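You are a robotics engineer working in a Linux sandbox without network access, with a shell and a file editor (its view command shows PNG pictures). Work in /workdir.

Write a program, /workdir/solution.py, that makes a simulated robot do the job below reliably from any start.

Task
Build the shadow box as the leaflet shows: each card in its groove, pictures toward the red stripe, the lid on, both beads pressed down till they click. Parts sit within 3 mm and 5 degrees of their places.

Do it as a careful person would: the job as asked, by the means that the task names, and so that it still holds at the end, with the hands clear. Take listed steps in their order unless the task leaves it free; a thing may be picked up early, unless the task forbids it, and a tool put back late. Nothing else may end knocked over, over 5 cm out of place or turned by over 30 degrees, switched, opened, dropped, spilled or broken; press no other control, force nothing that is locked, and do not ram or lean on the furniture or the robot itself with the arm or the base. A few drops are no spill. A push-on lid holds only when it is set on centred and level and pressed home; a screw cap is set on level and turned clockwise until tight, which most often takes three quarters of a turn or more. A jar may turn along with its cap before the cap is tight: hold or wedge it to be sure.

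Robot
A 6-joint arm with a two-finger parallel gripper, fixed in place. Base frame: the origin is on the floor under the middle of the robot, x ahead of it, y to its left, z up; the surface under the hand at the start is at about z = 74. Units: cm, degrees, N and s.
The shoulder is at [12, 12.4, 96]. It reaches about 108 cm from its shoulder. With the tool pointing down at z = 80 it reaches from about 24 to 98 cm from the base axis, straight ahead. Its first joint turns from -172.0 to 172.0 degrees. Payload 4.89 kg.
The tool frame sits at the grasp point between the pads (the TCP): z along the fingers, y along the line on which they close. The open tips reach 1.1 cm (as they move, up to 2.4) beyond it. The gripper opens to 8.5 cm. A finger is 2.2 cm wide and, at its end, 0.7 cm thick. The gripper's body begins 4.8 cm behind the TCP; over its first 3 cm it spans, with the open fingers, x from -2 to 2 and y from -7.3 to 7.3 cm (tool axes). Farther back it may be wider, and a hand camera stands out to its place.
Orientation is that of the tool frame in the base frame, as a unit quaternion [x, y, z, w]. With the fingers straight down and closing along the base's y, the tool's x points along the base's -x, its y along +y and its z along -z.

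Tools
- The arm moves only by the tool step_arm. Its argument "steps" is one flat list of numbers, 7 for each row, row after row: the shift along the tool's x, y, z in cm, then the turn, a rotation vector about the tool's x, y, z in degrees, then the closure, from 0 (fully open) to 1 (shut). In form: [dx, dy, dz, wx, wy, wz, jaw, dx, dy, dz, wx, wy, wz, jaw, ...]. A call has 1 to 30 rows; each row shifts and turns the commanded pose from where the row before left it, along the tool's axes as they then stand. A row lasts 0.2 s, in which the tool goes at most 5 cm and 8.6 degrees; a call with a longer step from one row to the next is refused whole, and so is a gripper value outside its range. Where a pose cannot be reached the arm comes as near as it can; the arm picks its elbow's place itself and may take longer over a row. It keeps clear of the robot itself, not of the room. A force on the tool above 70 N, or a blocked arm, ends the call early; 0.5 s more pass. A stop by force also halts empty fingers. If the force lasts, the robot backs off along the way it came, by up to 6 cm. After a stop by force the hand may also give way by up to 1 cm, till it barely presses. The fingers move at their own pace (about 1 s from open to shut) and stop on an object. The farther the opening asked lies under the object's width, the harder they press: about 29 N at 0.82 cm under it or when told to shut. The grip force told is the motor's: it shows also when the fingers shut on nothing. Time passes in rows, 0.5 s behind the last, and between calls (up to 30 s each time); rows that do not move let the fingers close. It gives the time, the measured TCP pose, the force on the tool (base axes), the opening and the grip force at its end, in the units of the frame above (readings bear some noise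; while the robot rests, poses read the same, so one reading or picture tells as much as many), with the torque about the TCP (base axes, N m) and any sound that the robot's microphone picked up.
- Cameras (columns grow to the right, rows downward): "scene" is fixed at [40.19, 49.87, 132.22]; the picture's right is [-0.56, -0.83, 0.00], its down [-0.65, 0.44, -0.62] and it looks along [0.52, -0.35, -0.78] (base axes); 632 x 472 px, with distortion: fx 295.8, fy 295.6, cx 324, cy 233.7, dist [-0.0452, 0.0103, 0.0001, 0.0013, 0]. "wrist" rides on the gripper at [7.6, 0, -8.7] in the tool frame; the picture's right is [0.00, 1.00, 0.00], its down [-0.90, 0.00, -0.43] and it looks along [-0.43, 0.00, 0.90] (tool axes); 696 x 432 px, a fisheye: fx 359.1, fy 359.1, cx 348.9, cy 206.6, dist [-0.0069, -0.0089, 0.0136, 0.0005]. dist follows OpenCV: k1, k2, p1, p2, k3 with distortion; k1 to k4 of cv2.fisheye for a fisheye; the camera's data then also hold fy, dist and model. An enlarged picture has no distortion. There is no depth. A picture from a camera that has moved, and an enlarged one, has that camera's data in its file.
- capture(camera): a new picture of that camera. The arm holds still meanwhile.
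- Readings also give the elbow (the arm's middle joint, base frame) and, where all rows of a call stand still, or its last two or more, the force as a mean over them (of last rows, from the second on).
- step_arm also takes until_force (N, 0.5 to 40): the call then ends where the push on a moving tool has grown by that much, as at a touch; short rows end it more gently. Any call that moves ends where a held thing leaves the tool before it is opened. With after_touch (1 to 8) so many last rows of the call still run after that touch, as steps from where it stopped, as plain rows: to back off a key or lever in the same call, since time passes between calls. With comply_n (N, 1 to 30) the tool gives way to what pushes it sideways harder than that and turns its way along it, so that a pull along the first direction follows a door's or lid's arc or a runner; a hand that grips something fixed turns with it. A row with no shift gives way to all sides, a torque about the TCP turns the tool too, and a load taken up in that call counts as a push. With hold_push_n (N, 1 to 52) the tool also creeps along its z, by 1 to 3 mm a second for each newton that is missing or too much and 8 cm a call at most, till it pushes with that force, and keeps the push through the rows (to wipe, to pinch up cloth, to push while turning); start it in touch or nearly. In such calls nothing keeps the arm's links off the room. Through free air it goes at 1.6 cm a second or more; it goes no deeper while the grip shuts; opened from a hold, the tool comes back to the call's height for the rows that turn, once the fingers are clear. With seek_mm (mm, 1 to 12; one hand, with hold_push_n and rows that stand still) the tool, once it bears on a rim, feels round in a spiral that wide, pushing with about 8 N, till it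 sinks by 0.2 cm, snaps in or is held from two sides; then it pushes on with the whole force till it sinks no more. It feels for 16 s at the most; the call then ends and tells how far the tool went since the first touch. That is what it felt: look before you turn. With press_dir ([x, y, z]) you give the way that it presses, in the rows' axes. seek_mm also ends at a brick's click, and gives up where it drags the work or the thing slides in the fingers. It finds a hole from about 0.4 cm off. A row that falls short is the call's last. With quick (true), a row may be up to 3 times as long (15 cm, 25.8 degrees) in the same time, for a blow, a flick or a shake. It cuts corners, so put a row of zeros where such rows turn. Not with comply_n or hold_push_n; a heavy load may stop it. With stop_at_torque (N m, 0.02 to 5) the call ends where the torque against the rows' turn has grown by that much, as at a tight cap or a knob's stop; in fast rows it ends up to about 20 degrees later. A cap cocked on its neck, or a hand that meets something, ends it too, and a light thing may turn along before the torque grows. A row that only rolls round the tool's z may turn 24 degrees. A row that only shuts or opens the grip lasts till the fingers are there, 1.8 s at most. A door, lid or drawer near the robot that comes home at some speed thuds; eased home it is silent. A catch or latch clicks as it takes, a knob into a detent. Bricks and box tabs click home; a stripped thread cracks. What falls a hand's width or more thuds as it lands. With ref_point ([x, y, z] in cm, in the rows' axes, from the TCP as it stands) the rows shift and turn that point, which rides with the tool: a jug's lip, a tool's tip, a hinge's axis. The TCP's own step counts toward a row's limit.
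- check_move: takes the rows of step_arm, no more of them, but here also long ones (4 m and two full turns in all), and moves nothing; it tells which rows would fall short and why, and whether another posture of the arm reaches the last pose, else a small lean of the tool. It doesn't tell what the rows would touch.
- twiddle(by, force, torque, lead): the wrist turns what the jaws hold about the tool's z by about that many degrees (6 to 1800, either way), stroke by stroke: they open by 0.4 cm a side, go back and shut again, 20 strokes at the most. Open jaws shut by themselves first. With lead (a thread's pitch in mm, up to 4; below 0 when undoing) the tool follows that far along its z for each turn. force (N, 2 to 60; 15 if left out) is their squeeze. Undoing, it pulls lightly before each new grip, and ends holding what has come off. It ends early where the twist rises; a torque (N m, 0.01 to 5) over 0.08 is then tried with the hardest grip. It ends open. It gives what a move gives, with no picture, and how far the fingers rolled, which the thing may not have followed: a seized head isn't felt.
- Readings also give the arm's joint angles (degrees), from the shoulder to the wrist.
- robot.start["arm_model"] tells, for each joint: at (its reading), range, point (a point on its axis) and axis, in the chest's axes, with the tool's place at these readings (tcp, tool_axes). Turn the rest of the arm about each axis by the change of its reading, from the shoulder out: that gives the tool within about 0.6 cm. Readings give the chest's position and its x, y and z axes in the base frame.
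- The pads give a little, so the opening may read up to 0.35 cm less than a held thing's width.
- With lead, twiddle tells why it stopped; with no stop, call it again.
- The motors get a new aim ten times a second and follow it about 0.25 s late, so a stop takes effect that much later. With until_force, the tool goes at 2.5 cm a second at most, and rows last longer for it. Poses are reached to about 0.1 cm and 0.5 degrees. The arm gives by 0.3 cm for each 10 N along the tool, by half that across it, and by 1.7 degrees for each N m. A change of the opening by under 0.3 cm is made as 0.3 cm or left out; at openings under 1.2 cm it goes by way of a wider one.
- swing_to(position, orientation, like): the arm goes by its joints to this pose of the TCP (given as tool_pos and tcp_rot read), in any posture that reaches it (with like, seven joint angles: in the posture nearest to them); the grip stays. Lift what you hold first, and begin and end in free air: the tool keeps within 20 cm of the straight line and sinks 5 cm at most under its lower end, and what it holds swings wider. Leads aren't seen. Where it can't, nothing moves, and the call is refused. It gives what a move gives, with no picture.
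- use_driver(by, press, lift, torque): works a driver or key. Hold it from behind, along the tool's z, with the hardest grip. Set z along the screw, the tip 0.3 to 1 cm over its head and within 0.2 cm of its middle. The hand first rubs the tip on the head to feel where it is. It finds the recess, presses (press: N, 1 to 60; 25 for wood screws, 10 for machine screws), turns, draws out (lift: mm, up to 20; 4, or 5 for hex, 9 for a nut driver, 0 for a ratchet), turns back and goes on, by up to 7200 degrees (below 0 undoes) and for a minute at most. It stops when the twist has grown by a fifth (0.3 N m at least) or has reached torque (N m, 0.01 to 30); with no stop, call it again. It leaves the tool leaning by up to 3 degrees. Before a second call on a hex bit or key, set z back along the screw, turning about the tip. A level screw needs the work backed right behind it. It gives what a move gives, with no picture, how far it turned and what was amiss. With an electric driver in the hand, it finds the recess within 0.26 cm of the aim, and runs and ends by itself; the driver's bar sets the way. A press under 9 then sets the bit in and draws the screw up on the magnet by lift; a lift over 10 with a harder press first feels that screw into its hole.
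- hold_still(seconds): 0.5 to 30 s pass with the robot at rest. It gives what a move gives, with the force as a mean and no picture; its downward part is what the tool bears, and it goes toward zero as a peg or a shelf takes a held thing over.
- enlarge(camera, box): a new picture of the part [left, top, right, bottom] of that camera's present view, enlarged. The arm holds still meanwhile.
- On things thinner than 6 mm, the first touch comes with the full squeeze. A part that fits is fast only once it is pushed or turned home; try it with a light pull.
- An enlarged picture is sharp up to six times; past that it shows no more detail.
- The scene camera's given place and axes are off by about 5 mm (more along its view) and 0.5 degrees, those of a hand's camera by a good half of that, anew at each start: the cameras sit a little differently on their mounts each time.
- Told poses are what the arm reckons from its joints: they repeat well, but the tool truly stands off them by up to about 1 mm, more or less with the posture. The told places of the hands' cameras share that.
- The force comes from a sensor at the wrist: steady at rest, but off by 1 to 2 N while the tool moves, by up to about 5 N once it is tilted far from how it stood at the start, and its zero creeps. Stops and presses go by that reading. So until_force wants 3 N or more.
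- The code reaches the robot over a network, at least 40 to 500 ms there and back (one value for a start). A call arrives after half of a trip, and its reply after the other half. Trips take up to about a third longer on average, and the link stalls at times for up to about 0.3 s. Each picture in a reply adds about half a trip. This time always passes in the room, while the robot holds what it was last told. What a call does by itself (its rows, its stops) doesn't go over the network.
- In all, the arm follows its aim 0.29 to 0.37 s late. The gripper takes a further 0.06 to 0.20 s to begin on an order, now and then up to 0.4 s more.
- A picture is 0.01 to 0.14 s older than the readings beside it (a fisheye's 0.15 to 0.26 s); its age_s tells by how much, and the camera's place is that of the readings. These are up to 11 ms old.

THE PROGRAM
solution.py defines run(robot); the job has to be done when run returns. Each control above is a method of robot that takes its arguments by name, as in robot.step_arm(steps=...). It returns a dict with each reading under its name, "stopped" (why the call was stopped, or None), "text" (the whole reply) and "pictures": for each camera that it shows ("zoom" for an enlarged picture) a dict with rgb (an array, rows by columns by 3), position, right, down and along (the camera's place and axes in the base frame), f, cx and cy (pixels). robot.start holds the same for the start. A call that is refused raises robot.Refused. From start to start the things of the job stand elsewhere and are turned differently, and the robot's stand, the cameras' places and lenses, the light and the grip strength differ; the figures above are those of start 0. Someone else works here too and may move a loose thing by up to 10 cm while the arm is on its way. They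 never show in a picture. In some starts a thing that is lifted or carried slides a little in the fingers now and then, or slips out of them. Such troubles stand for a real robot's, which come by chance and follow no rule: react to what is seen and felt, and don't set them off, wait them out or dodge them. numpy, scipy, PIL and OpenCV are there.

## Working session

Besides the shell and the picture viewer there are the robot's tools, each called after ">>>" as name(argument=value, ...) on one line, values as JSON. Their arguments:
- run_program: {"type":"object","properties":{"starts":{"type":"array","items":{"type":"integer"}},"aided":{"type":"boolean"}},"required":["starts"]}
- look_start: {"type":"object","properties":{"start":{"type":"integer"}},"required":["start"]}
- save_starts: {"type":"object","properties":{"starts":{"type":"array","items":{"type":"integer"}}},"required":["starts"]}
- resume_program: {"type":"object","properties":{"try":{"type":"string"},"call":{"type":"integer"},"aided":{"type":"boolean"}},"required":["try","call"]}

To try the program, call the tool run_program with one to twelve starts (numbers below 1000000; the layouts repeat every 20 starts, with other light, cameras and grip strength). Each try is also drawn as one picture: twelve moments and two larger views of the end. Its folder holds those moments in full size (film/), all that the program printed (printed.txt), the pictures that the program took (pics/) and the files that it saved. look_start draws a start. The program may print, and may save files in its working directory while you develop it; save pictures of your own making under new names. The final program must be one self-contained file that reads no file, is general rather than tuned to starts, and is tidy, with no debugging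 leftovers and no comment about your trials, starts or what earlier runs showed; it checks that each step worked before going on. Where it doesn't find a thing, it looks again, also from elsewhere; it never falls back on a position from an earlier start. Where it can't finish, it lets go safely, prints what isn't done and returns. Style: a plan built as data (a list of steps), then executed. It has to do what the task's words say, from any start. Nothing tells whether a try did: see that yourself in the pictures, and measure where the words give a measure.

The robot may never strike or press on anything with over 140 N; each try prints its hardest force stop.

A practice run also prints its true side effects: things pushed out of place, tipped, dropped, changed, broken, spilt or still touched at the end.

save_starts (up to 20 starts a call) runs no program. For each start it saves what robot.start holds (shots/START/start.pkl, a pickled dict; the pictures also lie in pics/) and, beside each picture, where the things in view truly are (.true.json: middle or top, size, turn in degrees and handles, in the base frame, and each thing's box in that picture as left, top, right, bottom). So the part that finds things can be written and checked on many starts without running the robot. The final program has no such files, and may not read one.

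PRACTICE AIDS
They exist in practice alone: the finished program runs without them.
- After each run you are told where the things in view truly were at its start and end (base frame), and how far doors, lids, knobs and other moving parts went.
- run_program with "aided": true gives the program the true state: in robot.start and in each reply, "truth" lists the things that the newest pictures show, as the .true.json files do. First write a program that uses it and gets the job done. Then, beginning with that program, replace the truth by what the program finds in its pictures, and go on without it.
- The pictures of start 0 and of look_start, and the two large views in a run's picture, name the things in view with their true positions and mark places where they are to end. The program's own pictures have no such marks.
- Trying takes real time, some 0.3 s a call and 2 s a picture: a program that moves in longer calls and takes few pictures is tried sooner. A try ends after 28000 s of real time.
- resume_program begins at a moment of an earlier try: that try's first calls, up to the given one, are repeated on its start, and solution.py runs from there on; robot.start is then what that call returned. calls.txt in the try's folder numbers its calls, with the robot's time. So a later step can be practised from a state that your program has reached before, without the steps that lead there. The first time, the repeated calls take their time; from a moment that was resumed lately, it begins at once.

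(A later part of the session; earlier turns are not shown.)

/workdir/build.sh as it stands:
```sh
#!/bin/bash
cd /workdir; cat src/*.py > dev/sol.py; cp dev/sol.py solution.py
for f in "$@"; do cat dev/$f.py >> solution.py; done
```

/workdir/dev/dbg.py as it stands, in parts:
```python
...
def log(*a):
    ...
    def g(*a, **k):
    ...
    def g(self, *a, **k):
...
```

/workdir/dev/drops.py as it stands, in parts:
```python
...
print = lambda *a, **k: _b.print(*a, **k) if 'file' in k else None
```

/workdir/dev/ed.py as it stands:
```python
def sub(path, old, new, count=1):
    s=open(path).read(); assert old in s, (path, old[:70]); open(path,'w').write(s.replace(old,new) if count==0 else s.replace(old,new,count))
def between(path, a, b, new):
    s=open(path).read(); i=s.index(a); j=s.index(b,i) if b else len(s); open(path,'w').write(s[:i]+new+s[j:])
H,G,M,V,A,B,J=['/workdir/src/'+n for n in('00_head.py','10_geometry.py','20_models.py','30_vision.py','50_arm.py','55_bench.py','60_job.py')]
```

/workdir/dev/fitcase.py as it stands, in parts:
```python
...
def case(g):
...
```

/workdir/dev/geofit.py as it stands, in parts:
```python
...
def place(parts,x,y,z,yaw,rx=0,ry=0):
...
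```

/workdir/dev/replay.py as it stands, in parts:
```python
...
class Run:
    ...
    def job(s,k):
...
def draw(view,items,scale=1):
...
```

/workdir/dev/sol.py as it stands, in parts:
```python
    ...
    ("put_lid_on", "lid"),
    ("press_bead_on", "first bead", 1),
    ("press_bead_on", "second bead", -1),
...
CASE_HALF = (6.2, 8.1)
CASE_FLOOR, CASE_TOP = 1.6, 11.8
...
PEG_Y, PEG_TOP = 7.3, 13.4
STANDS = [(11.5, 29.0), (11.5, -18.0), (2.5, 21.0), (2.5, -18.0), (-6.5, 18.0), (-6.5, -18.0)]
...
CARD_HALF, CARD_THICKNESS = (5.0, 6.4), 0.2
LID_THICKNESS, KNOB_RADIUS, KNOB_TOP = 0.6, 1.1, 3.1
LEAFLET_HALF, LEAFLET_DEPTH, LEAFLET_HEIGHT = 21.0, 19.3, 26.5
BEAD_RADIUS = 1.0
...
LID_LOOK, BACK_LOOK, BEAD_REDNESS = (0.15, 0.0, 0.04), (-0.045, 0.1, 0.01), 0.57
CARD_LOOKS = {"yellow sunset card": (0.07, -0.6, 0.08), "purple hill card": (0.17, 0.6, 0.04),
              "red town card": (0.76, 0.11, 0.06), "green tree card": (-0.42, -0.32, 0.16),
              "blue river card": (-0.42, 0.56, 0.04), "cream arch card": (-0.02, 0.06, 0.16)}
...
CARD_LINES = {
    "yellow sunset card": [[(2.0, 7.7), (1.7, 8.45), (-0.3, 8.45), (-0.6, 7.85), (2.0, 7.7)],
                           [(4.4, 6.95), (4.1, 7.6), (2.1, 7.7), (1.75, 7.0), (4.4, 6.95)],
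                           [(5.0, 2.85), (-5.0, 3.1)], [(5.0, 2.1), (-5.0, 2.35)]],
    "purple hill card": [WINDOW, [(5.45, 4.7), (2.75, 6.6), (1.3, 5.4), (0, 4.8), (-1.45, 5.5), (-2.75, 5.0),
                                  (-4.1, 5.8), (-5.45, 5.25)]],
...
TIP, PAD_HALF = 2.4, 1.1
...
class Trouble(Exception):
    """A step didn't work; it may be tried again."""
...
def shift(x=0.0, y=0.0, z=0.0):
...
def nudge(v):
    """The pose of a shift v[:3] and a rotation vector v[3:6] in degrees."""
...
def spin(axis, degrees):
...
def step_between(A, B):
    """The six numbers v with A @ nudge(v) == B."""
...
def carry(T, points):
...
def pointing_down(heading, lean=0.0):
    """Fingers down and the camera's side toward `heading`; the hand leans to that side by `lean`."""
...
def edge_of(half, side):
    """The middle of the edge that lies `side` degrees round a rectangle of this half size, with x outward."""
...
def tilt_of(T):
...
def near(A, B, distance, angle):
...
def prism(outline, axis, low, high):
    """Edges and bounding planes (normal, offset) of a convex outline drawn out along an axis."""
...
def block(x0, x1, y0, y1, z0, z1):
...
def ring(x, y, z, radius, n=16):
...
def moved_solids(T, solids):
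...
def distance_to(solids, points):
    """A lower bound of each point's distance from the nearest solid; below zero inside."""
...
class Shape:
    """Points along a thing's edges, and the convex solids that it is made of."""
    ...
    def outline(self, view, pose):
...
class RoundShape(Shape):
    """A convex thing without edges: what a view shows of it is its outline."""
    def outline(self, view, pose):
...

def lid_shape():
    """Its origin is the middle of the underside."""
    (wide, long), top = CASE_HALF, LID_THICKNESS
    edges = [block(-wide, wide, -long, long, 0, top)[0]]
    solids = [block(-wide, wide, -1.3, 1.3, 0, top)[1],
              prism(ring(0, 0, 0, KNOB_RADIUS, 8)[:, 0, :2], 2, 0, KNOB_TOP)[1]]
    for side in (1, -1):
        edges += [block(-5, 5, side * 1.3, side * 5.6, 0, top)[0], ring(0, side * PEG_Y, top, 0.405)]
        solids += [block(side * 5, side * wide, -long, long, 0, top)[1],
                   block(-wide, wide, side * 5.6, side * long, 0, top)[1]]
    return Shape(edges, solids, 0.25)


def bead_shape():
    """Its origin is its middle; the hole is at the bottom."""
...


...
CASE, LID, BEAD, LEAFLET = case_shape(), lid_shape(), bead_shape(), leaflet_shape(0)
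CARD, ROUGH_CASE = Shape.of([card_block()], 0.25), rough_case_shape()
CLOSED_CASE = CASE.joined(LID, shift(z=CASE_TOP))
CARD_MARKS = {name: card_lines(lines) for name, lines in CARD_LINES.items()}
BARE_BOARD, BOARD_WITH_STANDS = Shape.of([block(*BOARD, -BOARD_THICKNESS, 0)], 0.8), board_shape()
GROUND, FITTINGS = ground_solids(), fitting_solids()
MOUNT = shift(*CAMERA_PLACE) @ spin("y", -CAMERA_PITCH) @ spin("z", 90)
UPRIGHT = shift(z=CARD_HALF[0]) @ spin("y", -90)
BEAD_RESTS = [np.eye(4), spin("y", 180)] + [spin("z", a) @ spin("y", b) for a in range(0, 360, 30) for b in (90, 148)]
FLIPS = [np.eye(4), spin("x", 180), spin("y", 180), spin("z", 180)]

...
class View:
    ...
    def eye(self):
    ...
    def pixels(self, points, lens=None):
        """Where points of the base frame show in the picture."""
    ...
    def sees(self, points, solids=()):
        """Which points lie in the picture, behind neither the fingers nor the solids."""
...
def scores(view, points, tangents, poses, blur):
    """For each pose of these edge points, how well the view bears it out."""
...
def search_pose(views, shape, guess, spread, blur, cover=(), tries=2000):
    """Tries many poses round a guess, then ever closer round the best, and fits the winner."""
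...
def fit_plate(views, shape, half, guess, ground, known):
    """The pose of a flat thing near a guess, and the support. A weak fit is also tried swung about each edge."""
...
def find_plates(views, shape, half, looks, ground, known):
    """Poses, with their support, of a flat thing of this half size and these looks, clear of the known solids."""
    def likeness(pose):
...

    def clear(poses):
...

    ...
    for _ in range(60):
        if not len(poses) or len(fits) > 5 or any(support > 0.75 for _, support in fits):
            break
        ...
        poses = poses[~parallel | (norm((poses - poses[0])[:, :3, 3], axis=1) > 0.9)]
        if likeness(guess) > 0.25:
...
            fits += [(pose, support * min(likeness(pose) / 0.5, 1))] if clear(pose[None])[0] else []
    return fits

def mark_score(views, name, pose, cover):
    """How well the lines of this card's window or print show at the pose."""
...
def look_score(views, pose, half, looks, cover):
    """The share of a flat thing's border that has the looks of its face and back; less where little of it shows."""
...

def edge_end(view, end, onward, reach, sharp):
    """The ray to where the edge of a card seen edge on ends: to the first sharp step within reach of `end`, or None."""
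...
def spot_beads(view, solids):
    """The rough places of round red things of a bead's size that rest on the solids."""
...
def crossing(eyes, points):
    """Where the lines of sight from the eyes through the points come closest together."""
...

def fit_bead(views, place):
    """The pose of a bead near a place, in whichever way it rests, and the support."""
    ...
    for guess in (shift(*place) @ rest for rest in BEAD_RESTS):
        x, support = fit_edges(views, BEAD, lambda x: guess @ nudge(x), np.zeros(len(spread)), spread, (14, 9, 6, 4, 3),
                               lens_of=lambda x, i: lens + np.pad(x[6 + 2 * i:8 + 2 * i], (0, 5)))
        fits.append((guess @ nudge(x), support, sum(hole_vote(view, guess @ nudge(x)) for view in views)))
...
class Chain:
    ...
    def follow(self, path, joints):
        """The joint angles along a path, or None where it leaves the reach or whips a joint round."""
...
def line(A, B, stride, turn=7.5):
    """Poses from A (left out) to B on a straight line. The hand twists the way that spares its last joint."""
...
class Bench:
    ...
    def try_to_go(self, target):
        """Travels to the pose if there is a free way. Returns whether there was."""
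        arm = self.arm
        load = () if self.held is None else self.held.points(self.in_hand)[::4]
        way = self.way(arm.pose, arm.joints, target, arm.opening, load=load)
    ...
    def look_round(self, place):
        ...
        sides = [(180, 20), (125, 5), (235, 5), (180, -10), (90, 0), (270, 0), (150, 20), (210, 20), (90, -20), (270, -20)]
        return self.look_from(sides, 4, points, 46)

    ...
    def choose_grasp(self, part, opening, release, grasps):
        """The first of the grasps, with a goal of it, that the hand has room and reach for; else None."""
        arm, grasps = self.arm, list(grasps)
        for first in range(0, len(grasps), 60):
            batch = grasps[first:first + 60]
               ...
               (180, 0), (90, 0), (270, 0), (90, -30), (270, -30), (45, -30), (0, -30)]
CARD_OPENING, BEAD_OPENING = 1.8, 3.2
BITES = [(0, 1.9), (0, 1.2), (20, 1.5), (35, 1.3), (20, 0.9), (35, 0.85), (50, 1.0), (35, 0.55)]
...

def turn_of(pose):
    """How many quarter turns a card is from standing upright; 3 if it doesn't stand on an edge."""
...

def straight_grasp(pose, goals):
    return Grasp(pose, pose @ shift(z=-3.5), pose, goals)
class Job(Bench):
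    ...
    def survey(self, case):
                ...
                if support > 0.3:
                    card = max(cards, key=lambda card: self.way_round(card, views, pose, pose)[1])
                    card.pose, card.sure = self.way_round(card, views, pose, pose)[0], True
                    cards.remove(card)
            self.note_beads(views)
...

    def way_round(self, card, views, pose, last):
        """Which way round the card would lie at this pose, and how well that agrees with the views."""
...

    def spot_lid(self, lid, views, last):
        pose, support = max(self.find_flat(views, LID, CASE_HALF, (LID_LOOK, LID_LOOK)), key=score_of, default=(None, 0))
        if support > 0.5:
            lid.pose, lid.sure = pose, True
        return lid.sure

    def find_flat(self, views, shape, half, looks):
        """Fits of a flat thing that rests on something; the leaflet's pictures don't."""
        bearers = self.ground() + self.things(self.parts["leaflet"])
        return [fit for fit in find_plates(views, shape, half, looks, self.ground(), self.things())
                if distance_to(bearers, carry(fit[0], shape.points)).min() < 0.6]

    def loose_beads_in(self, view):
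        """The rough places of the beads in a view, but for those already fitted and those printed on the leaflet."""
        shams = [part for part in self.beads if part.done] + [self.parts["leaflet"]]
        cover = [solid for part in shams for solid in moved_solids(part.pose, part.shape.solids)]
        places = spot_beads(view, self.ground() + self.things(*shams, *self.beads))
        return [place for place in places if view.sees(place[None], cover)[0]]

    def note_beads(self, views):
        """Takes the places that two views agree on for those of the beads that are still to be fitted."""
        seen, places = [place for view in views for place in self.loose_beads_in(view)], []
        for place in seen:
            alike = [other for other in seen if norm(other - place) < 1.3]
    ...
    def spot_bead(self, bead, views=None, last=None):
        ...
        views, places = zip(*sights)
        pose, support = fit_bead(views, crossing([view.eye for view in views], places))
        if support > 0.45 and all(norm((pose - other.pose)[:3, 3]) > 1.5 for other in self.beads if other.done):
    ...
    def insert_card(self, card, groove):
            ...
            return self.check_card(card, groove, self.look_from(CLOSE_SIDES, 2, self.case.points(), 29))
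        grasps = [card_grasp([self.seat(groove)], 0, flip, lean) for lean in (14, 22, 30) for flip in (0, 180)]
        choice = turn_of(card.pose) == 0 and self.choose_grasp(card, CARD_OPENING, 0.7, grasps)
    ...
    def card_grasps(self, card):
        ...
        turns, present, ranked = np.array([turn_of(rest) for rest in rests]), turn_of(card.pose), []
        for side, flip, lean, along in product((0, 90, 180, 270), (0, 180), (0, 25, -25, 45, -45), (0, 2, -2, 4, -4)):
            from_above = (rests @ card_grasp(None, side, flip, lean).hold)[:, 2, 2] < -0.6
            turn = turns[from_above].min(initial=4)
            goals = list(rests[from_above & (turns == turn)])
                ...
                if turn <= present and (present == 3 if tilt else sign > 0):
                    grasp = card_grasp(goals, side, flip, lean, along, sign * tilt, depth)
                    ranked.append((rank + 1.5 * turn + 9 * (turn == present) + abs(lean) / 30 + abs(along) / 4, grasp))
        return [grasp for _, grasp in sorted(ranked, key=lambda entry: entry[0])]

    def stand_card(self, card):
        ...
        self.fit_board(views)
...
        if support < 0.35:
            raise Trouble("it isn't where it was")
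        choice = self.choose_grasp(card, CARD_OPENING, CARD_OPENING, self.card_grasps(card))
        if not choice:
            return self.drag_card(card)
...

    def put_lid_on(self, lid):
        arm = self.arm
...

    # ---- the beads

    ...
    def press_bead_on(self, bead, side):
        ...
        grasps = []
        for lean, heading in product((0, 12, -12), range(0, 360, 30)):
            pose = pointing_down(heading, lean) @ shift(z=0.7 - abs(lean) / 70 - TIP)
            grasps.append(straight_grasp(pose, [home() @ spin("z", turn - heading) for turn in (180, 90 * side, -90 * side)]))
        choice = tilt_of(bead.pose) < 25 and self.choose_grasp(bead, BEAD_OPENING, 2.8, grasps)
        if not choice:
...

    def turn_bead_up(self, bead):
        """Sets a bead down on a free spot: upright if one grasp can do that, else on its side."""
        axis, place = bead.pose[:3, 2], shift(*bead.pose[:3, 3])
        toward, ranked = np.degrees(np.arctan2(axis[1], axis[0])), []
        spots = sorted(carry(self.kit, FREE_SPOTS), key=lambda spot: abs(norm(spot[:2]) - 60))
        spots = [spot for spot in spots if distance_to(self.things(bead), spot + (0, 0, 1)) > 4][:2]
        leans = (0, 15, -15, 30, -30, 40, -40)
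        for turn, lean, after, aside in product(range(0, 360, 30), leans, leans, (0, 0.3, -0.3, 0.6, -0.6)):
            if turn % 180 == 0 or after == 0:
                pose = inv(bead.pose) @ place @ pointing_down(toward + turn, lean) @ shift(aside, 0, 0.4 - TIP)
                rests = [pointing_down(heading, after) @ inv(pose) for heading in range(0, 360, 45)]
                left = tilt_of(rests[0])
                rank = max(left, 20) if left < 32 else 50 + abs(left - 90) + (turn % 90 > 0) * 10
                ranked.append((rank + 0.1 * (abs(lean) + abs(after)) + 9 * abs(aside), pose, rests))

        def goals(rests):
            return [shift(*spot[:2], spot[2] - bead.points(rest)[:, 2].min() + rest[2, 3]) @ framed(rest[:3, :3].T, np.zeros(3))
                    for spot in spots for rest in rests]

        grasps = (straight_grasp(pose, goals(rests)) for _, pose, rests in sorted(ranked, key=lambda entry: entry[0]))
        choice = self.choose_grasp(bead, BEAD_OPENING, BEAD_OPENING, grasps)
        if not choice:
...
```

```bash
cd /workdir && PYTHONPATH=dev:$PYTHONPATH python - <<'E'
from ed import *
sub(V,'''        if likeness(guess) > 0.25:
            pose, support = fit_plate(views, shape, half, guess, ground, known)
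            fits += [(pose, support * min(likeness(pose) / 0.5, 1))] if clear(pose[None])[0] else []
    return fits''','''        if likeness(guess) > 0.2:
            pose, support = search_pose(views, shape, guess, [0.3, 0.3, 0.3, 2, 2, 2], 0.25, ground + known)
            fits += [(pose, support)] if clear(pose[None])[0] else []
            if fits and support > 0.75 and likeness(pose) > 0.5:
                break
    return fits''')
sub(V,'''        if not len(poses) or len(fits) > 5 or any(support > 0.75 for _, support in fits):''','''        if not len(poses) or len(fits) > 7:''')
between(J,"    def way_round(self","    def spot_lid(self",'''    def way_round(self, card, views, pose, support=1.0, last=None):
        """Which way round the card would lie at this pose, and how sure it is that this is the card."""
        cover, poses, looks = self.things(card), [pose @ flip for flip in FLIPS], (CARD_LOOKS[card.name], BACK_LOOK)
        score = [mark_score(views, card.name, T, cover) + 0.6 * look_score(views, T, CARD_HALF, looks, cover)
                 + (0 if last is None else 0.01 * np.trace(last[:3, :3].T @ T[:3, :3])) for T in poses]
        return poses[np.argmax(score)], max(score) * support

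    def spot_card(self, card, views, last):
        """Seeks the card at its last place, in the free stands and grooves, and then wherever else it may rest."""
        def free(poses):
            return [pose for pose in poses if pose is not None and views[0].sees(pose[None, :3, 3])[0]
                    and np.median(distance_to(self.loose(self.case), card.points(pose))) > 1]

        def judged(fits, least):
            fits = [self.way_round(card, views, *fit, last) for fit in fits if fit[1] > 0.45]
            return [fit for fit in fits if fit[1] > least]

        found = judged([self.fit_standing_card(views, pose) for pose in free([last, *map(self.slot, STANDS)])], 0.3)
        found += judged([(pose, 0.8) for pose in free(map(self.seat, range(6)))], 0.56)
        if all(certainty < 0.65 for _, certainty in found):
            found += judged(self.find_flat(views, CARD, CARD_HALF, (CARD_LOOKS[card.name], BACK_LOOK)), 0.33)
        if found:
            card.pose, card.sure = max(found, key=score_of)[0], True
        return card.sure

''')
sub(J,'''                    card = max(cards, key=lambda card: self.way_round(card, views, pose, pose)[1])
                    card.pose, card.sure = self.way_round(card, views, pose, pose)[0], True
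''','''                    fits = [(*self.way_round(card, views, pose, last=pose), card) for card in cards]
                    pose, _, card = max(fits, key=score_of)
                    card.pose, card.sure = pose, True
''')
sub(J,'''        card.pose, support = fit_plate(views, CARD, CARD_HALF, card.pose, self.ground(), self.things(card))
        if support < 0.35:
            raise Trouble("it isn't where it was")
''','''        pose, support = fit_plate(views, CARD, CARD_HALF, card.pose, self.ground(), self.things(card))
        card.pose, certainty = self.way_round(card, views, pose, support, card.pose)
        if support < 0.35 or certainty < 0.15:
            raise Trouble("it isn't where it was")
''')
sub(B,'''        return self.look_from(sides, 4, points, 46)''','''        return self.look_from(np.add(sides, (17, 8)) if self.attempt % 2 else sides, 4, points, 46)''')
E
./build.sh; cat > dev/t_tmp4.py <<'E'
from replay import *
import sol
R=Run('023_start3'); k=len(R.state); j=R.job(k); b=j.parts['second bead']; b.pose=j.kit@shift(17.69,-4.92,-0.07)
print(step_between(j.kit,j.parts['leaflet'].pose), [t for t in R.state[-1]['truth'] if 'leaflet' in t['name']] or [t for s in R.state for t in s['truth'] or [] if 'leaflet' in t['name']][-1])
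for lean in (0,12,25,35):
    print(lean,[round(j.room(b.pose@pointing_down(h,lean)@shift(z=0.7-abs(lean)/70-TIP),3.2,b)[0],2) for h in range(0,360,30)])
    print(-lean,[round(j.room(b.pose@pointing_down(h,-lean)@shift(z=0.7-abs(lean)/70-TIP),3.2,b)[0],2) for h in range(0,360,30)])
E
PYTHONPATH=dev:$PYTHONPATH python dev/t_tmp4.py | sed 's/np.float64//g'
```

```text
[20.35 -2.82 -1.51 -0.02  0.01 -6.09] [{'name': 'shadow box leaflet', 'centre': [84.3, 24.8, 87.3], 'size': [42.0, 19.3, 26.5], 'yaw': -96.0, 'tilt': 0, 'foot_top_z': [74.0, 100.5]}]
0 [(-5.6), (-4.32), (-1.04), (-1.08), (-0.8), (-0.44), (-0.5), (-0.17), (-1.04), (-1.08), (-2.43), (-5.15)]
0 [(-5.6), (-4.32), (-1.04), (-1.08), (-0.8), (-0.44), (-0.5), (-0.17), (-1.04), (-1.08), (-2.43), (-5.15)]
12 [(-7.83), (-6.53), (-2.23), (-0.88), (-0.21), (-1.43), (-1.74), (-0.14), (-0.58), (-1.35), (-4.24), (-7.55)]
-12 [(-2.67), (-1.81), (-0.58), (-1.35), (-1.64), (-2.46), (-2.66), (-1.99), (-1.72), (-0.88), (-0.4), (-2.4)]
25 [(-8.51), (-8.02), (-3.77), (-0.86), (-0.23), (-1.49), (-1.74), (0.0), (-0.23), (-1.79), (-6.05), (-8.16)]
-25 [(-0.35), (0.12), (-0.23), (-1.79), (-2.97), (-4.72), (-5.14), (-3.95), (-2.71), (-0.86), (-0.23), (0.12)]
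35 [(-7.87), (-8.33), (-4.87), (-0.97), (-0.28), (-1.67), (-2.35), (-1.74), (-0.28), (-2.21), (-7.43), (-8.26)]
-35 [(-2.35), (-1.74), (-0.28), (-2.21), (-4.03), (-6.74), (-7.19), (-6.12), (-3.53), (-0.97), (-0.28), (-1.67)]
```

```bash
cd /workdir && cat > dev/t_tmp4.py <<'E'
from replay import *
import re,os
KNOB = RoundShape([ring(0, 0, z, r, 32) for z, r in ((2.45, 1.08), (2.8, 1.08), (3.1, 0.75))], [], 1)
OVER = shift(z=LID_THICKNESS) @ spin("x", 180)
def knob_score(views, pose):
    total = []
    for view in views:
        rim = KNOB.outline(view, pose)
        seen = view.sees(carry(pose, rim.points), moved_solids(pose, LID.solids[:1] + LID.solids[2:]))
        total.append(seen.any() and seen.mean() * scores(view, rim.points[seen], rim.tangents[seen], pose[None], 0.06)[0])
    return np.mean(total)
ims=[]
for run in sorted(glob.glob('/workdir/runs/02[023]*')):
    R=Run(run.split('/')[-1]); out=[]; lastp=None
    for k in range(8,len(R.state)):
        p=R.state[k]['poses']['lid']
        if p is not None and R.state[k-1]['poses']['lid'] is None and len(out)<3:
            views=[R.view(i) for i in range(k-3,k+1)]
            tr=[t for s in R.state[k-3:k+1] for t in s['truth'] or [] if 'lid' in t['name']]
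            out.append(f"t{tr[-1]['tilt'] if tr else '?'}:{knob_score(views,p):.2f}/{knob_score(views,p@OVER):.2f}")
            if run.endswith(('020_start1','022_start3','022_start9')) and len(ims)<8:
                for v in views[:2]:
                    im=draw(v,[(KNOB.outline(v,q),q) for q in (p,p@OVER)],3); c=(v.pixels(p[None,:3,3])[0]*3).astype(int)
                    ims.append(cv2.getRectSubPix(im,(360,360),tuple(map(float,c))))
    print(run[-11:],*out,end=' | ')
cv2.imwrite('/tmp/m.png',np.vstack([np.hstack(ims[:4]),np.hstack(ims[4:8])]))
E
PYTHONPATH=dev:$PYTHONPATH python dev/t_tmp4.py
```

```text
/020_start1 t0:0.50/0.05 | 020_start10 t0:0.53/0.02 | 020_start12 t0:0.57/-0.02 | 020_start16 t6:0.53/0.02 | /020_start4 t8:0.45/0.02 | /020_start5 t6:0.59/-0.04 t3:0.57/0.04 | /020_start7 t6:0.55/-0.07 | /020_start9 t0:0.51/0.04 | /022_start0 t0:0.48/0.01 | 022_start12 t0:0.61/-0.02 t3:0.47/0.06 | 022_start15 t0:0.57/-0.01 t168:0.09/0.08 t168:0.03/0.08 | /022_start3 t5:0.58/0.03 t180:0.11/0.11 t180:0.02/0.11 | /022_start6 t0:0.61/0.02 t15:0.43/-0.02 | /022_start9 t0:0.55/0.04 | /023_start0 t0:0.47/0.02 | 023_start12 t0:0.59/-0.02 | 023_start15 t0:0.56/-0.02 | /023_start3 t5:0.57/0.01 | /023_start6 t0:0.61/0.01 | /023_start9 t0:0.53/0.03 | 
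```

View /tmp/m.png

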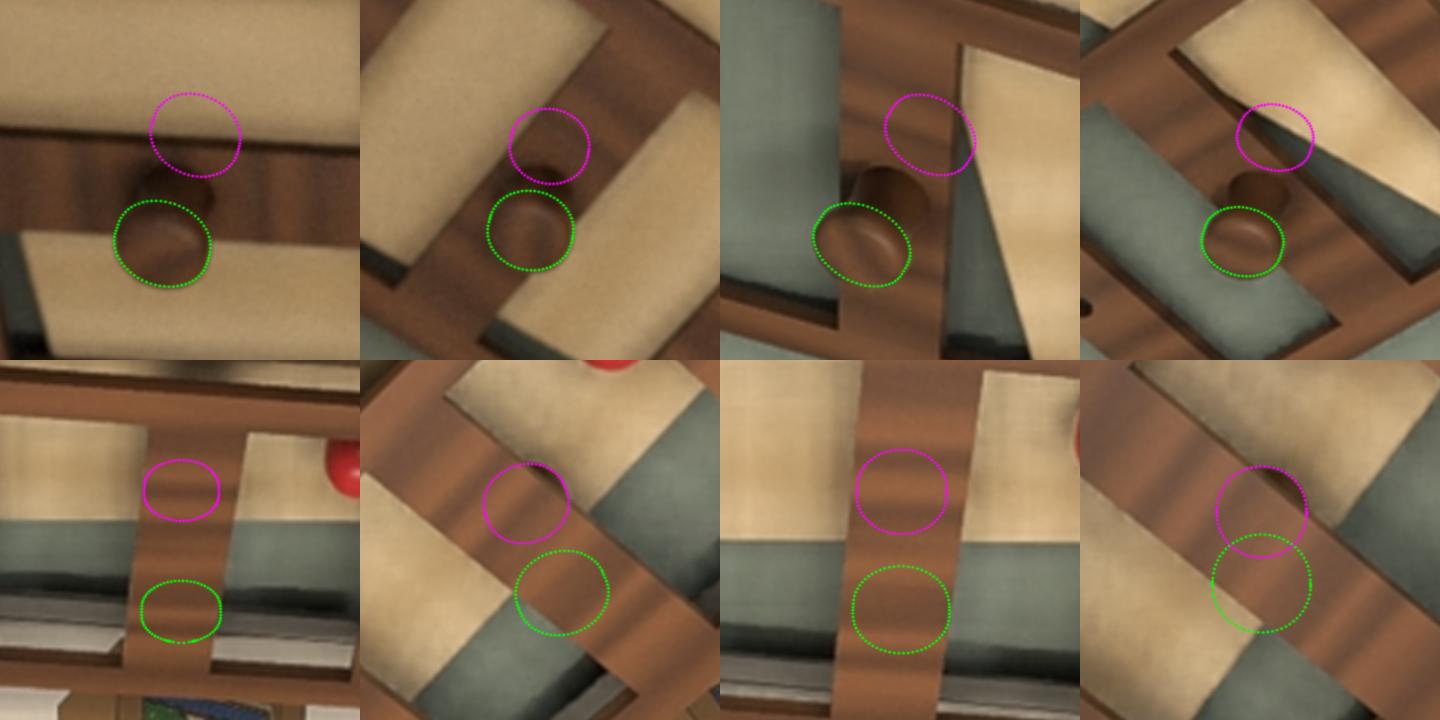

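```bash
cd /workdir && PYTHONPATH=dev:$PYTHONPATH python - <<'E'
from ed import *
# models
between(M,"def lid_shape():","def bead_shape():",'''def lid_shape():
    """Its origin is the middle of the underside. The knob is the last of its solids."""
    (wide, long), top = CASE_HALF, LID_THICKNESS
    edges, solids = [block(-wide, wide, -long, long, 0, top)[0]], [block(-wide, wide, -1.3, 1.3, 0, top)[1]]
    for side in (1, -1):
        edges += [block(-5, 5, side * 1.3, side * 5.6, 0, top)[0], ring(0, side * PEG_Y, top, 0.405)]
        solids += [block(side * 5, side * wide, -long, long, 0, top)[1],
                   block(-wide, wide, side * 5.6, side * long, 0, top)[1]]
    return Shape(edges, solids + [prism(ring(0, 0, 0, KNOB_RADIUS, 8)[:, 0, :2], 2, 0, KNOB_TOP)[1]], 0.25)


''')
sub(M,'''CLOSED_CASE = CASE''','''KNOB = RoundShape([ring(0, 0, z, radius, 32) for z, radius in KNOB_PROFILE], [], 1)
CLOSED_CASE = CASE''')
sub(M,'''BEAD_RESTS = [np.eye(4), spin("y", 180)] + [spin("z", a) @ spin("y", b) for a in range(0, 360, 30) for b in (90, 148)]''',
'''BEAD_RESTS = [np.eye(4), spin("y", 180)]
BEAD_RESTS += [spin("z", heading) @ spin("y", tilt) for heading in range(0, 360, 30) for tilt in (45, 90, 148)]''')
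sub(H,'''LEAFLET_HALF, ''','''KNOB_PROFILE = [(2.45, 1.08), (2.8, 1.08), (3.1, 0.75)]
LEAFLET_HALF, ''')
# vision
sub(V,'''    """Poses, with their support, of a flat thing of this half size and these looks, clear of the known solids."""''',
'''    """Fits (pose, support, likeness) of a flat thing of this half size and these looks, clear of the known solids."""''')
sub(V,'''            fits += [(pose, support)] if clear(pose[None])[0] else []
            if fits and support > 0.75 and likeness(pose) > 0.5:
                break
''','''            fits += [(pose, support, min(2 * likeness(pose), 1))] if clear(pose[None])[0] else []
''')
sub(V,'''        if not len(poses) or len(fits) > 7:''','''        if not len(poses) or len(fits) > 7 or any(support * alike > 0.75 for _, support, alike in fits):''')
sub(V,'''def edge_end(view''','''def knob_vote(view, pose, cover):
    """Above zero where a knob shows just as this pose of the lid has it, below where it fails to."""
    rim = KNOB.outline(view, pose)
    seen = view.sees(carry(pose, rim.points), moved_solids(pose, LID.solids[:-1]) + cover)
    return seen.any() and seen.mean() * (scores(view, rim.points[seen], rim.tangents[seen], pose[None], 0.06)[0] - 0.25)


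def edge_end(view''')
sub(V,'''def fit_bead(views, place):''','''def fit_bead(views, place, cover):''')
sub(V,'''spread, (14, 9, 6, 4, 3),
                               lens_of''','''spread, (14, 9, 6, 4, 3),
                               cover, lens_of''')
# job
between(J,"CARD_OPENING, BEAD_OPENING =","def turn_of(",'''FINGER_GAP = 0.8
CARD_OPENING, LID_OPENING = CARD_THICKNESS + 2 * FINGER_GAP, LID_THICKNESS + 2 * FINGER_GAP
KNOB_OPENING, BEAD_OPENING = 4.5, 3.2
SIDES, LEANS = (0, 90, 180, 270), (0, 25, -25, 45, -45)
BITES = [(0, 1.9), (0, 1.2), (20, 1.5), (35, 1.3), (20, 0.9), (35, 0.85), (50, 1.0), (35, 0.55)]
FREE_SPOTS = [(3, 34, 0), (-3, 32, 0), (-1, -31, 0), (7, -31, 0), (3, -36, 0)]


def edge_grasp(edge, goals, flip, lean, tilt=0.0, depth=1.9):
    """The fingers on the faces of a flat thing, `depth` inside one of its edges.

    The hand leans in the thing's plane by `lean`. To get under a thing that lies, it turns about the edge by `tilt`.
    """
    hand = shift(-depth) @ spin("y", 90) @ pointing_down(90 + flip, lean) @ shift(z=-TIP)
    pose = edge @ spin("y", -tilt) @ shift(z=np.sign(tilt) * FINGER_GAP) @ hand
    return Grasp(pose, shift(*(depth + 1.5) * edge[:3, 0]) @ pose, edge @ hand, goals)


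''')
sub(J,'''            fits = [self.way_round(card, views, *fit, last) for fit in fits if fit[1] > 0.45]''','''            fits = [self.way_round(card, views, pose, support, last) for pose, support, *_ in fits if support > 0.45]''')
sub(J,'''judged(self.find_flat(views, CARD, CARD_HALF, (CARD_LOOKS[card.name], BACK_LOOK)), 0.33)''','''judged(self.find_flat(views, CARD, CARD_HALF, (CARD_LOOKS[card.name], BACK_LOOK), 0.6), 0.33)''')
between(J,"    def spot_lid(self","    def note_beads(self",'''    def spot_lid(self, lid, views, last):
        fits = self.find_flat(views, LID, CASE_HALF, (LID_LOOK, LID_LOOK), KNOB_TOP)
        pose, certainty = max(((pose, support * alike) for pose, support, alike in fits), key=score_of, default=(0, 0))
        if certainty > 0.5:
            ways = pose, pose @ shift(z=LID_THICKNESS) @ spin("x", 180)
            lid.pose = max(ways, key=lambda way: sum(knob_vote(view, way, self.things()) for view in views))
            lid.sure = True
        return lid.sure

    def find_flat(self, views, shape, half, looks, gap):
        """Fits of a flat thing within this gap of something that bears it; the leaflet's pictures have none."""
        bearers = self.ground() + self.things(self.parts["leaflet"])
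        return [fit for fit in find_plates(views, shape, half, looks, self.ground(), self.things())
                if distance_to(bearers, carry(fit[0], shape.points)).min() < gap]

    def loose_beads_in(self, view):
        """The rough places of the beads in a view, but for those already fitted and those printed on the leaflet."""
        shams = [part for part in self.beads if part.done] + [self.parts["leaflet"]]
        cover = [solid for part in shams for solid in moved_solids(part.pose, part.shape.solids)]
        bearers = self.ground() + self.things(*shams, *self.beads) + moved_solids(self.case.pose, FILLED_CASE)
        return [place for place in spot_beads(view, bearers) if view.sees(place[None], cover)[0]]

''')
sub(M,'''GROUND, FITTINGS =''','''FILLED_CASE = [block(-CASE_HALF[0], CASE_HALF[0], -CASE_HALF[1], CASE_HALF[1], 0, CASE_TOP - 0.3)[1]]
GROUND, FITTINGS =''')
sub(J,'''fit_bead(views, crossing([view.eye for view in views], places))''','''fit_bead(views, crossing([view.eye for view in views], places), self.loose())''')
sub(J,'''        grasps = [card_grasp([self.seat(groove)], 0, flip, lean) for lean in (14, 22, 30) for flip in (0, 180)]''',
'''        top = edge_of(CARD_HALF, 0)
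        grasps = [edge_grasp(top, [self.seat(groove)], flip, lean) for lean in (14, 22, 30) for flip in (0, 180)]''')
sub(J,'''        for side, flip, lean, along in product((0, 90, 180, 270), (0, 180), (0, 25, -25, 45, -45), (0, 2, -2, 4, -4)):
            from_above = (rests @ card_grasp(None, side, flip, lean).hold)[:, 2, 2] < -0.6
''','''        for side, flip, lean, along in product(SIDES, (0, 180), LEANS, (0, 2, -2, 4, -4)):
            edge = edge_of(CARD_HALF, side) @ shift(y=along)
            from_above = (rests @ edge_grasp(edge, None, flip, lean).hold)[:, 2, 2] < -0.6
''')
sub(J,'''card_grasp(goals, side, flip, lean, along, sign * tilt, depth)''','''edge_grasp(edge, goals, flip, lean, sign * tilt, depth)''')
between(J,"    def put_lid_on(self","    # ---- the beads",'''    def sight_lid(self, lid, view):
        return search_pose([view], LID, lid.pose, [0.2, 0.2, 0.2, 1, 1, 1], 0.2, self.ground() + self.things(lid))

    def put_lid_on(self, lid):
        def measure():
            view = arm.look(lid.points(self.held_pose()))
            self.note_held(*search_pose([view], LID, self.held_pose(), [0.1, 0.1, 0.4, 1.5, 1.5, 1.5], 0.15))

        if not lid.sure:
            self.search(lid, self.spot_lid)
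        arm, homes = self.arm, [self.case.pose @ shift(z=CASE_TOP) @ spin("z", turn) for turn in (0, 180)]
        if any(near(lid.pose, home, 0.25, 2) for home in homes):
            return True
        grasps = [straight_grasp(shift(z=1.0) @ pointing_down(heading, lean) @ shift(z=-TIP - abs(lean) / 60), homes)
                  for lean in (0, -15, 15, -30, 30) for heading in (90, 270, 0, 180, 45, 135, 225, 315)]
        choice = self.choose_grasp(lid, KNOB_OPENING, 3.2, grasps)
        if not choice:
            return self.turn_lid_up(lid)
        self.take(lid, KNOB_OPENING, choice[0], (1.2, 2.6), lambda view: self.sight_lid(lid, view))
        on_case, depth = inv(self.case.pose) @ choice[1], PEG_TOP - CASE_TOP
        over = shift(z=depth + HOVER) @ choice[1] @ inv(self.in_hand)
        self.go(sorted([over @ shift(y=side * 15) for side in (1, -1)], key=lambda T: norm((T - arm.pose)[:3, 3])))
        self.track_case()
        self.fit_in(lambda: self.case.pose @ on_case, measure, depth, 0.15)
        self.let_go(3.2)
        lid.pose, support = self.sight_lid(lid, arm.look(lid.points()))
        lid.sure = support > 0.3
        return lid.sure and near(lid.pose, self.case.pose @ on_case, 0.25, 2)

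    def lid_rests(self, lid, side):
        """Poses of the lid on the free spots, knob up and with this side raised; the handiest first."""
        edge, ranked = edge_of(CASE_HALF, side), []
        half = norm(edge[:3, 3])
        for slope, spot, heading in product((25, 40), FREE_SPOTS, range(0, 360, 45)):
            raised = self.kit @ shift(*spot) @ spin("z", heading) @ shift(-half) @ spin("y", -slope) @ shift(2 * half)
            if distance_to(self.things(lid), lid.points(raised @ inv(edge))).min() > 0.5:
                ranked.append((slope + abs(norm(carry(raised, (25, 0, 0))[:2]) - 55), raised @ inv(edge)))
        return in_order(ranked)

    def turn_lid_up(self, lid):
        """Takes the lid by an edge and lays it down so that its knob can be taken."""
        rests, grasps = {side: self.lid_rests(lid, side) for side in SIDES}, []
        for (tilt, depth), lean, along, side, flip, sign in product(BITES, LEANS, (0, 3, -3), SIDES, (0, 180), (1, -1)):
            edge = edge_of(CASE_HALF, side) @ shift(0, along, LID_THICKNESS / 2)
            grasps.append(edge_grasp(edge, rests[side], flip, lean, sign * tilt, depth))
        choice = self.choose_grasp(lid, LID_OPENING, LID_OPENING, grasps)
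        if not choice:
            raise Trouble("there is no way to take it")
        self.take(lid, LID_OPENING, choice[0], (0.3, 2), lambda view: self.sight_lid(lid, view))
        self.set_down(choice[1], LID_OPENING)
        lid.sure = False
        return False

''')
sub(J,'''def straight_grasp(''','''def in_order(ranked):
    """The things of a list of (rank, thing), the lowest rank first."""
    return [thing for _, thing in sorted(ranked, key=lambda entry: entry[0])]


def straight_grasp(''')
sub(J,'''        return [grasp for _, grasp in sorted(ranked, key=lambda entry: entry[0])]''','''        return in_order(ranked)''')
sub(J,'''        for lean, heading in product((0, 12, -12), range(0, 360, 30)):
            pose = pointing_down(heading, lean) @ shift(z=0.7 - abs(lean) / 70 - TIP)
            grasps.append(straight_grasp(pose, [home() @ spin("z", turn - heading) for turn in (180, 90 * side, -90 * side)]))
''','''        for depth, lean, heading in product((0.7, 0.1), (0, 12, -12, 24, -24), range(0, 360, 15)):
            pose = pointing_down(heading, lean) @ shift(z=depth - abs(lean) / 70 - TIP)
            homes = [home() @ spin("z", turn - heading) for turn in (180, 90 * side, -90 * side)]
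            grasps.append(straight_grasp(pose, homes))
''')
between(J,"    def turn_bead_up(self","        choice = self.choose_grasp(bead, BEAD_OPENING, BEAD_OPENING",'''    def turn_bead_up(self, bead):
        """Sets a bead down on a free spot: upright if one grasp can do that, else on its side."""
        def on_spot(rest, spot):
            return shift(*spot[:2], spot[2] - bead.points(rest)[:, 2].min()) @ rest

        toward = np.degrees(np.arctan2(bead.pose[1, 2], bead.pose[0, 2]))
        level = inv(bead.pose) @ shift(*bead.pose[:3, 3])
        spots = sorted(carry(self.kit, FREE_SPOTS), key=lambda spot: abs(norm(spot[:2]) - 60))
        spots = [spot for spot in spots if distance_to(self.things(bead), spot + (0, 0, 1)) > 4][:2]
        leans, ranked = (0, 15, -15, 30, -30, 40, -40), []
        for turn, lean, after in product(range(0, 360, 15), leans, leans):
            if turn % 180 == 0 or after == 0:
                hand = level @ pointing_down(toward + turn, lean)
                rests = [pointing_down(heading, after) @ inv(hand) for heading in range(0, 360, 45)]
                goals, left = [on_spot(rest, spot) for spot in spots for rest in rests], tilt_of(rests[0])
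                rank = max(left, 20) if left < 32 else 50 + abs(left - 90) + (turn % 90 > 0) * 10
                rank += 0.1 * (abs(lean) + abs(after))
                ranked += [(rank + 9 * abs(aside) - 150 * depth, straight_grasp(hand @ shift(aside, 0, depth - TIP), goals))
                           for aside, depth in product((0, 0.3, -0.3, 0.6, -0.6), (0.4, -0.15, -0.5))]
        grasps = in_order(ranked)
''')
sub(J,'''        grasps = in_order(ranked)
        choice = self.choose_grasp(bead, BEAD_OPENING, BEAD_OPENING, grasps)''','''        choice = self.choose_grasp(bead, BEAD_OPENING, BEAD_OPENING, in_order(ranked))''')
sub(B,'''        arm, grasps = self.arm, list(grasps)
''','''        arm = self.arm
''')
E
./build.sh; cat > dev/t_tmp4.py <<'E'
from replay import *
import sol
def prep(run,k=None):
    R=Run(run); k=k or len(R.state); j=R.job(k)
    return R,j
def fake(j):
    def take(part,opening,grasp,*a,**k): raise KeyError('take',(inv(j.kit)@part.pose@grasp.pose)[:3,[0,2,3]].T.round(2).tolist())
    j.take=take
for run,name in (('023_start6','second bead'),('023_start15','second bead')):
    R=Run(run); tr=[t for s in R.state for t in s['truth'] or [] if 'bead' in t['name'] and 86<t['centre'][2]<87.6][-1]
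    ks=[k for k in range(1,len(R.state)+1) if R.view(k).picture['f']>1200 and any(np.allclose(t['centre'],tr['centre'],atol=.15) for t in R.state[k-1]['truth'] or []) and R.state[k-1]['opening']>8][-3:]
    print(run,tr['centre'],tr['tilt'],ks)
    j=R.job(ks[-1]); b=j.parts[name]; b.pose=None; j.parts['first bead'].done=True; j.parts['lid'].done=True
    views=[R.view(k) for k in ks]; places=[j.loose_beads_in(v) for v in views]; print(places)
    t=time.time(); pose,s=fit_bead(views,np.array(tr['centre']),j.loose()); print(step_between(j.kit,pose),tilt_of(pose),s,time.time()-t)
    b.pose=pose; b.sure=True; fake(j); t=time.time()
    try: j.press_bead_on(b,-1)
    except (KeyError,Trouble) as e: print(e,time.time()-t)
R,j=prep('023_start3'); b=j.parts['second bead']; b.pose=shift(*carry(j.kit,(17.69,-4.92,-0.07))); b.sure=True; fake(j); t=time.time()
try: j.press_bead_on(b,-1)
except (KeyError,Trouble) as e: print(e,time.time()-t)
for run in ('022_start0','022_start3','022_start9','022_start15'):
    R=Run(run); k=[k for k in range(17,len(R.state)) if R.state[k]['poses']['lid'] is None and not R.state[k]['held']][0]+1
    for k in range(k,k+12,4):
        j=R.job(k); lid=j.parts['lid']; lid.pose=None; j.held=None
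        for n in CARD_LINES: j.parts[n].pose=None
        views=[R.view(i) for i in range(k,k+4)]
        if j.spot_lid(lid,views,None): break
    print(run,k,lid.sure and step_between(j.kit,lid.pose)); fake(j); t=time.time()
    try: lid.sure and j.put_lid_on(lid)
    except (KeyError,Trouble) as e: print(e,time.time()-t)
E
PYTHONPATH=dev:$PYTHONPATH timeout 570 python dev/t_tmp4.py
```

```text
023_start6 [51.4, 25.4, 87.3] 40 [138, 139, 140]
[[array([53.67, 30.02, 89.39]), array([50.92, 25.36, 87.49])], [array([51.15, 25.54, 87.49])], [array([54.62, 29.16, 89.39]), array([51.09, 25.22, 87.49])]]
[-3.64  2.41 12.26 -6.45 39.14  2.56] 39.669025504099515 0.8567547800647791 5.685833692550659
there is no way to take it 59.577773094177246
023_start15 [56.9, 35.3, 86.9] 178 [60, 61, 62]
[[], [], []]
[ 1.62  2.25 11.95 -0.    0.    0.01] 0.0 0.0 0.4310336112976074
there is no way to take it 17.76962423324585
there is no way to take it 8.45854663848877
022_start0 18 [ 17.04   0.25   1.97  -0.07 179.9    0.09]
there is no way to take it 7.637359619140625
022_start3 18 [  13.63    0.13    3.06   -8.08 -179.64   -0.65]
there is no way to take it 10.11050009727478
022_start9 26 [ 8.44 -0.03  5.85  0.08 68.99 -0.08]
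there is no way to take it 43.18025732040405
022_start15 18 [ 16.81  -0.47   2.17  -4.49 167.98  -0.03]
there is no way to take it 5.57606840133667
```

```bash
cd /workdir && cat >> dev/replay.py <<'E'
def at_home(j):
    j.arm.reading=dict(j.arm.robot.start,gripper_width=8.5); j.arm.offset=np.zeros(3)
def why(j):
    import collections
    def choose(part,opening,release,grasps):
        arm=j.arm; n=collections.Counter(); t=time.time(); best=-9
        rooms=np.concatenate([j.room([part.pose@g.pose for g in grasps[i:i+60]],opening,part) for i in range(0,len(grasps),60)])
        for grasp,room in zip(grasps,rooms):
            before=part.pose@grasp.before
            if room<=.03: n['room']+=1; continue
            approach=line(before,part.pose@grasp.pose,.7)
            if j.room([before]+approach,opening,part).min()<.03: n['approach']+=1; continue
            goals=[g for g in grasp.goals if j.room(g@grasp.hold,release,part)[0]>0]
            if not goals: n['goalroom']+=1; continue
            way=j.way(arm.pose,arm.joints,before,opening)
            if not way: n['way']+=1; continue
            postures=arm.chain.follow(approach,way[1])
            if not postures: n['reach']+=1; continue
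            load=part.points(inv(grasp.hold))[::4]
            for goal in goals[:6]:
                if j.way(approach[-1],postures[-1],goal@grasp.hold,release,part,load=load):
                    print('   ok',dict(n),round(room,2),(inv(j.kit)@part.pose@grasp.pose)[:3,[0,2,3]].T.round(2).tolist(),round(time.time()-t)); raise KeyError
            n['carry']+=1
        print('   none',dict(n),'best room',rooms.max().round(2),round(time.time()-t))
    j.choose_grasp=choose
E
cat > dev/t_tmp4.py <<'E'
from replay import *
for run,name,v in (('023_start6','second bead',[-3.64,2.41,12.26,-6.45,39.14,2.56]),('023_start15','second bead',[1.66,2.27,11.95,180,0,0]),('023_start3','second bead',[17.69,-4.92,-0.07,0,0,0]),
   ('022_start0','lid',[17.04,0.25,1.97,-0.07,179.9,0.09]),('022_start3','lid',[13.63,0.13,3.06,-8.08,-179.64,-0.65]),('022_start9','lid',[8.44,-0.03,5.85,0.08,68.99,-0.08]),('022_start15','lid',[16.81,-0.47,2.17,-4.49,167.98,-0.03])):
    R=Run(run); j=R.job(len(R.state)); at_home(j); why(j); p=j.parts[name]; p.pose=j.kit@nudge(v); p.sure=True; j.held=None; print(run)
    if name=='lid':
        for i,n in enumerate(CARD_LINES): j.parts[n].pose=j.seat(i)
    try: j.put_lid_on(p) if name=='lid' else j.press_bead_on(p,-1)
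    except (KeyError,Trouble) as e: pass
E
PYTHONPATH=dev:$PYTHONPATH timeout 570 python dev/t_tmp4.py
```

```text
023_start6
   ok {'room': 928, 'way': 1} 0.06 [[-0.98, -0.19, -0.0], [0.0, 0.0, -1.0], [-3.64, 2.41, 14.81]] 3
023_start15
   ok {'room': 994, 'approach': 2} 0.19 [[0.03, 0.97, -0.26], [-0.01, -0.26, -0.97], [1.69, 3.37, 13.73]] 2
023_start3
   ok {'room': 130, 'approach': 4} 0.04 [[-0.87, -0.5, 0.0], [-0.0, 0.0, -1.0], [17.69, -4.92, 2.23]] 0
022_start0
   none {'room': 40} best room -26.95 0
   ok {'room': 732, 'carry': 1} 0.45 [[-1.0, -0.0, -0.0], [0.0, 0.82, -0.57], [17.04, -8.29, 2.95]] 4
022_start3
   none {'room': 40} best room -25.78 0
   ok {'room': 757, 'way': 5, 'carry': 3} 0.17 [[-1.0, 0.09, 0.0], [0.07, 0.82, -0.57], [15.85, -8.65, 3.98]] 10
022_start9
   none {'room': 39, 'approach': 1} best room 0.2 0
   ok {'room': 316, 'approach': 2} 0.58 [[-0.32, 0.42, 0.85], [0.15, 0.91, -0.39], [9.42, -9.11, 4.1]] 1
022_start15
   none {'room': 40} best room -23.28 0
   ok {'room': 732, 'carry': 1} 0.68 [[-0.98, -0.05, -0.21], [0.08, 0.82, -0.57], [17.06, -9.01, 3.19]] 4
```

```bash
cd /workdir && sed -i 's/^DROP_KINDS, SEED = .*/DROP_KINDS, SEED = ("lid", "bead"), 1/; s/.lid.: (0.3, 1.3)/"lid": (0.6, 1.3)/' dev/drops.py && ./build.sh dbg drops
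cat > res.sh <<'E'
#!/bin/bash
# res.sh RUN : results of forced-drop runs
for d in runs/$1_*; do echo "== ${d#runs/}"; awk '/DROP|left the tool/{d=1; s=($0~/DROP/)?"DROP " $2:"SLIP"; n=0} d&&/=truth/&&!/in tool/{sub(/^ *=truth */,""); gsub(/  */," "); s=s" "$0; d=0} /TROUBLE/&&!/forced|slipped/{t=$0; sub(/.*TROUBLE /,"",t); sub(/ \[call.*/,"",t); tr=tr"; "t} /Traceback/{print "EXC"} /RESULT/{if(s!=""||tr!="")print s, "->", $NF, tr; s=""; tr=""; d=0}' $d/log.txt | cut -c1-230; done
E
chmod +x res.sh
```

```text
(no output)
```

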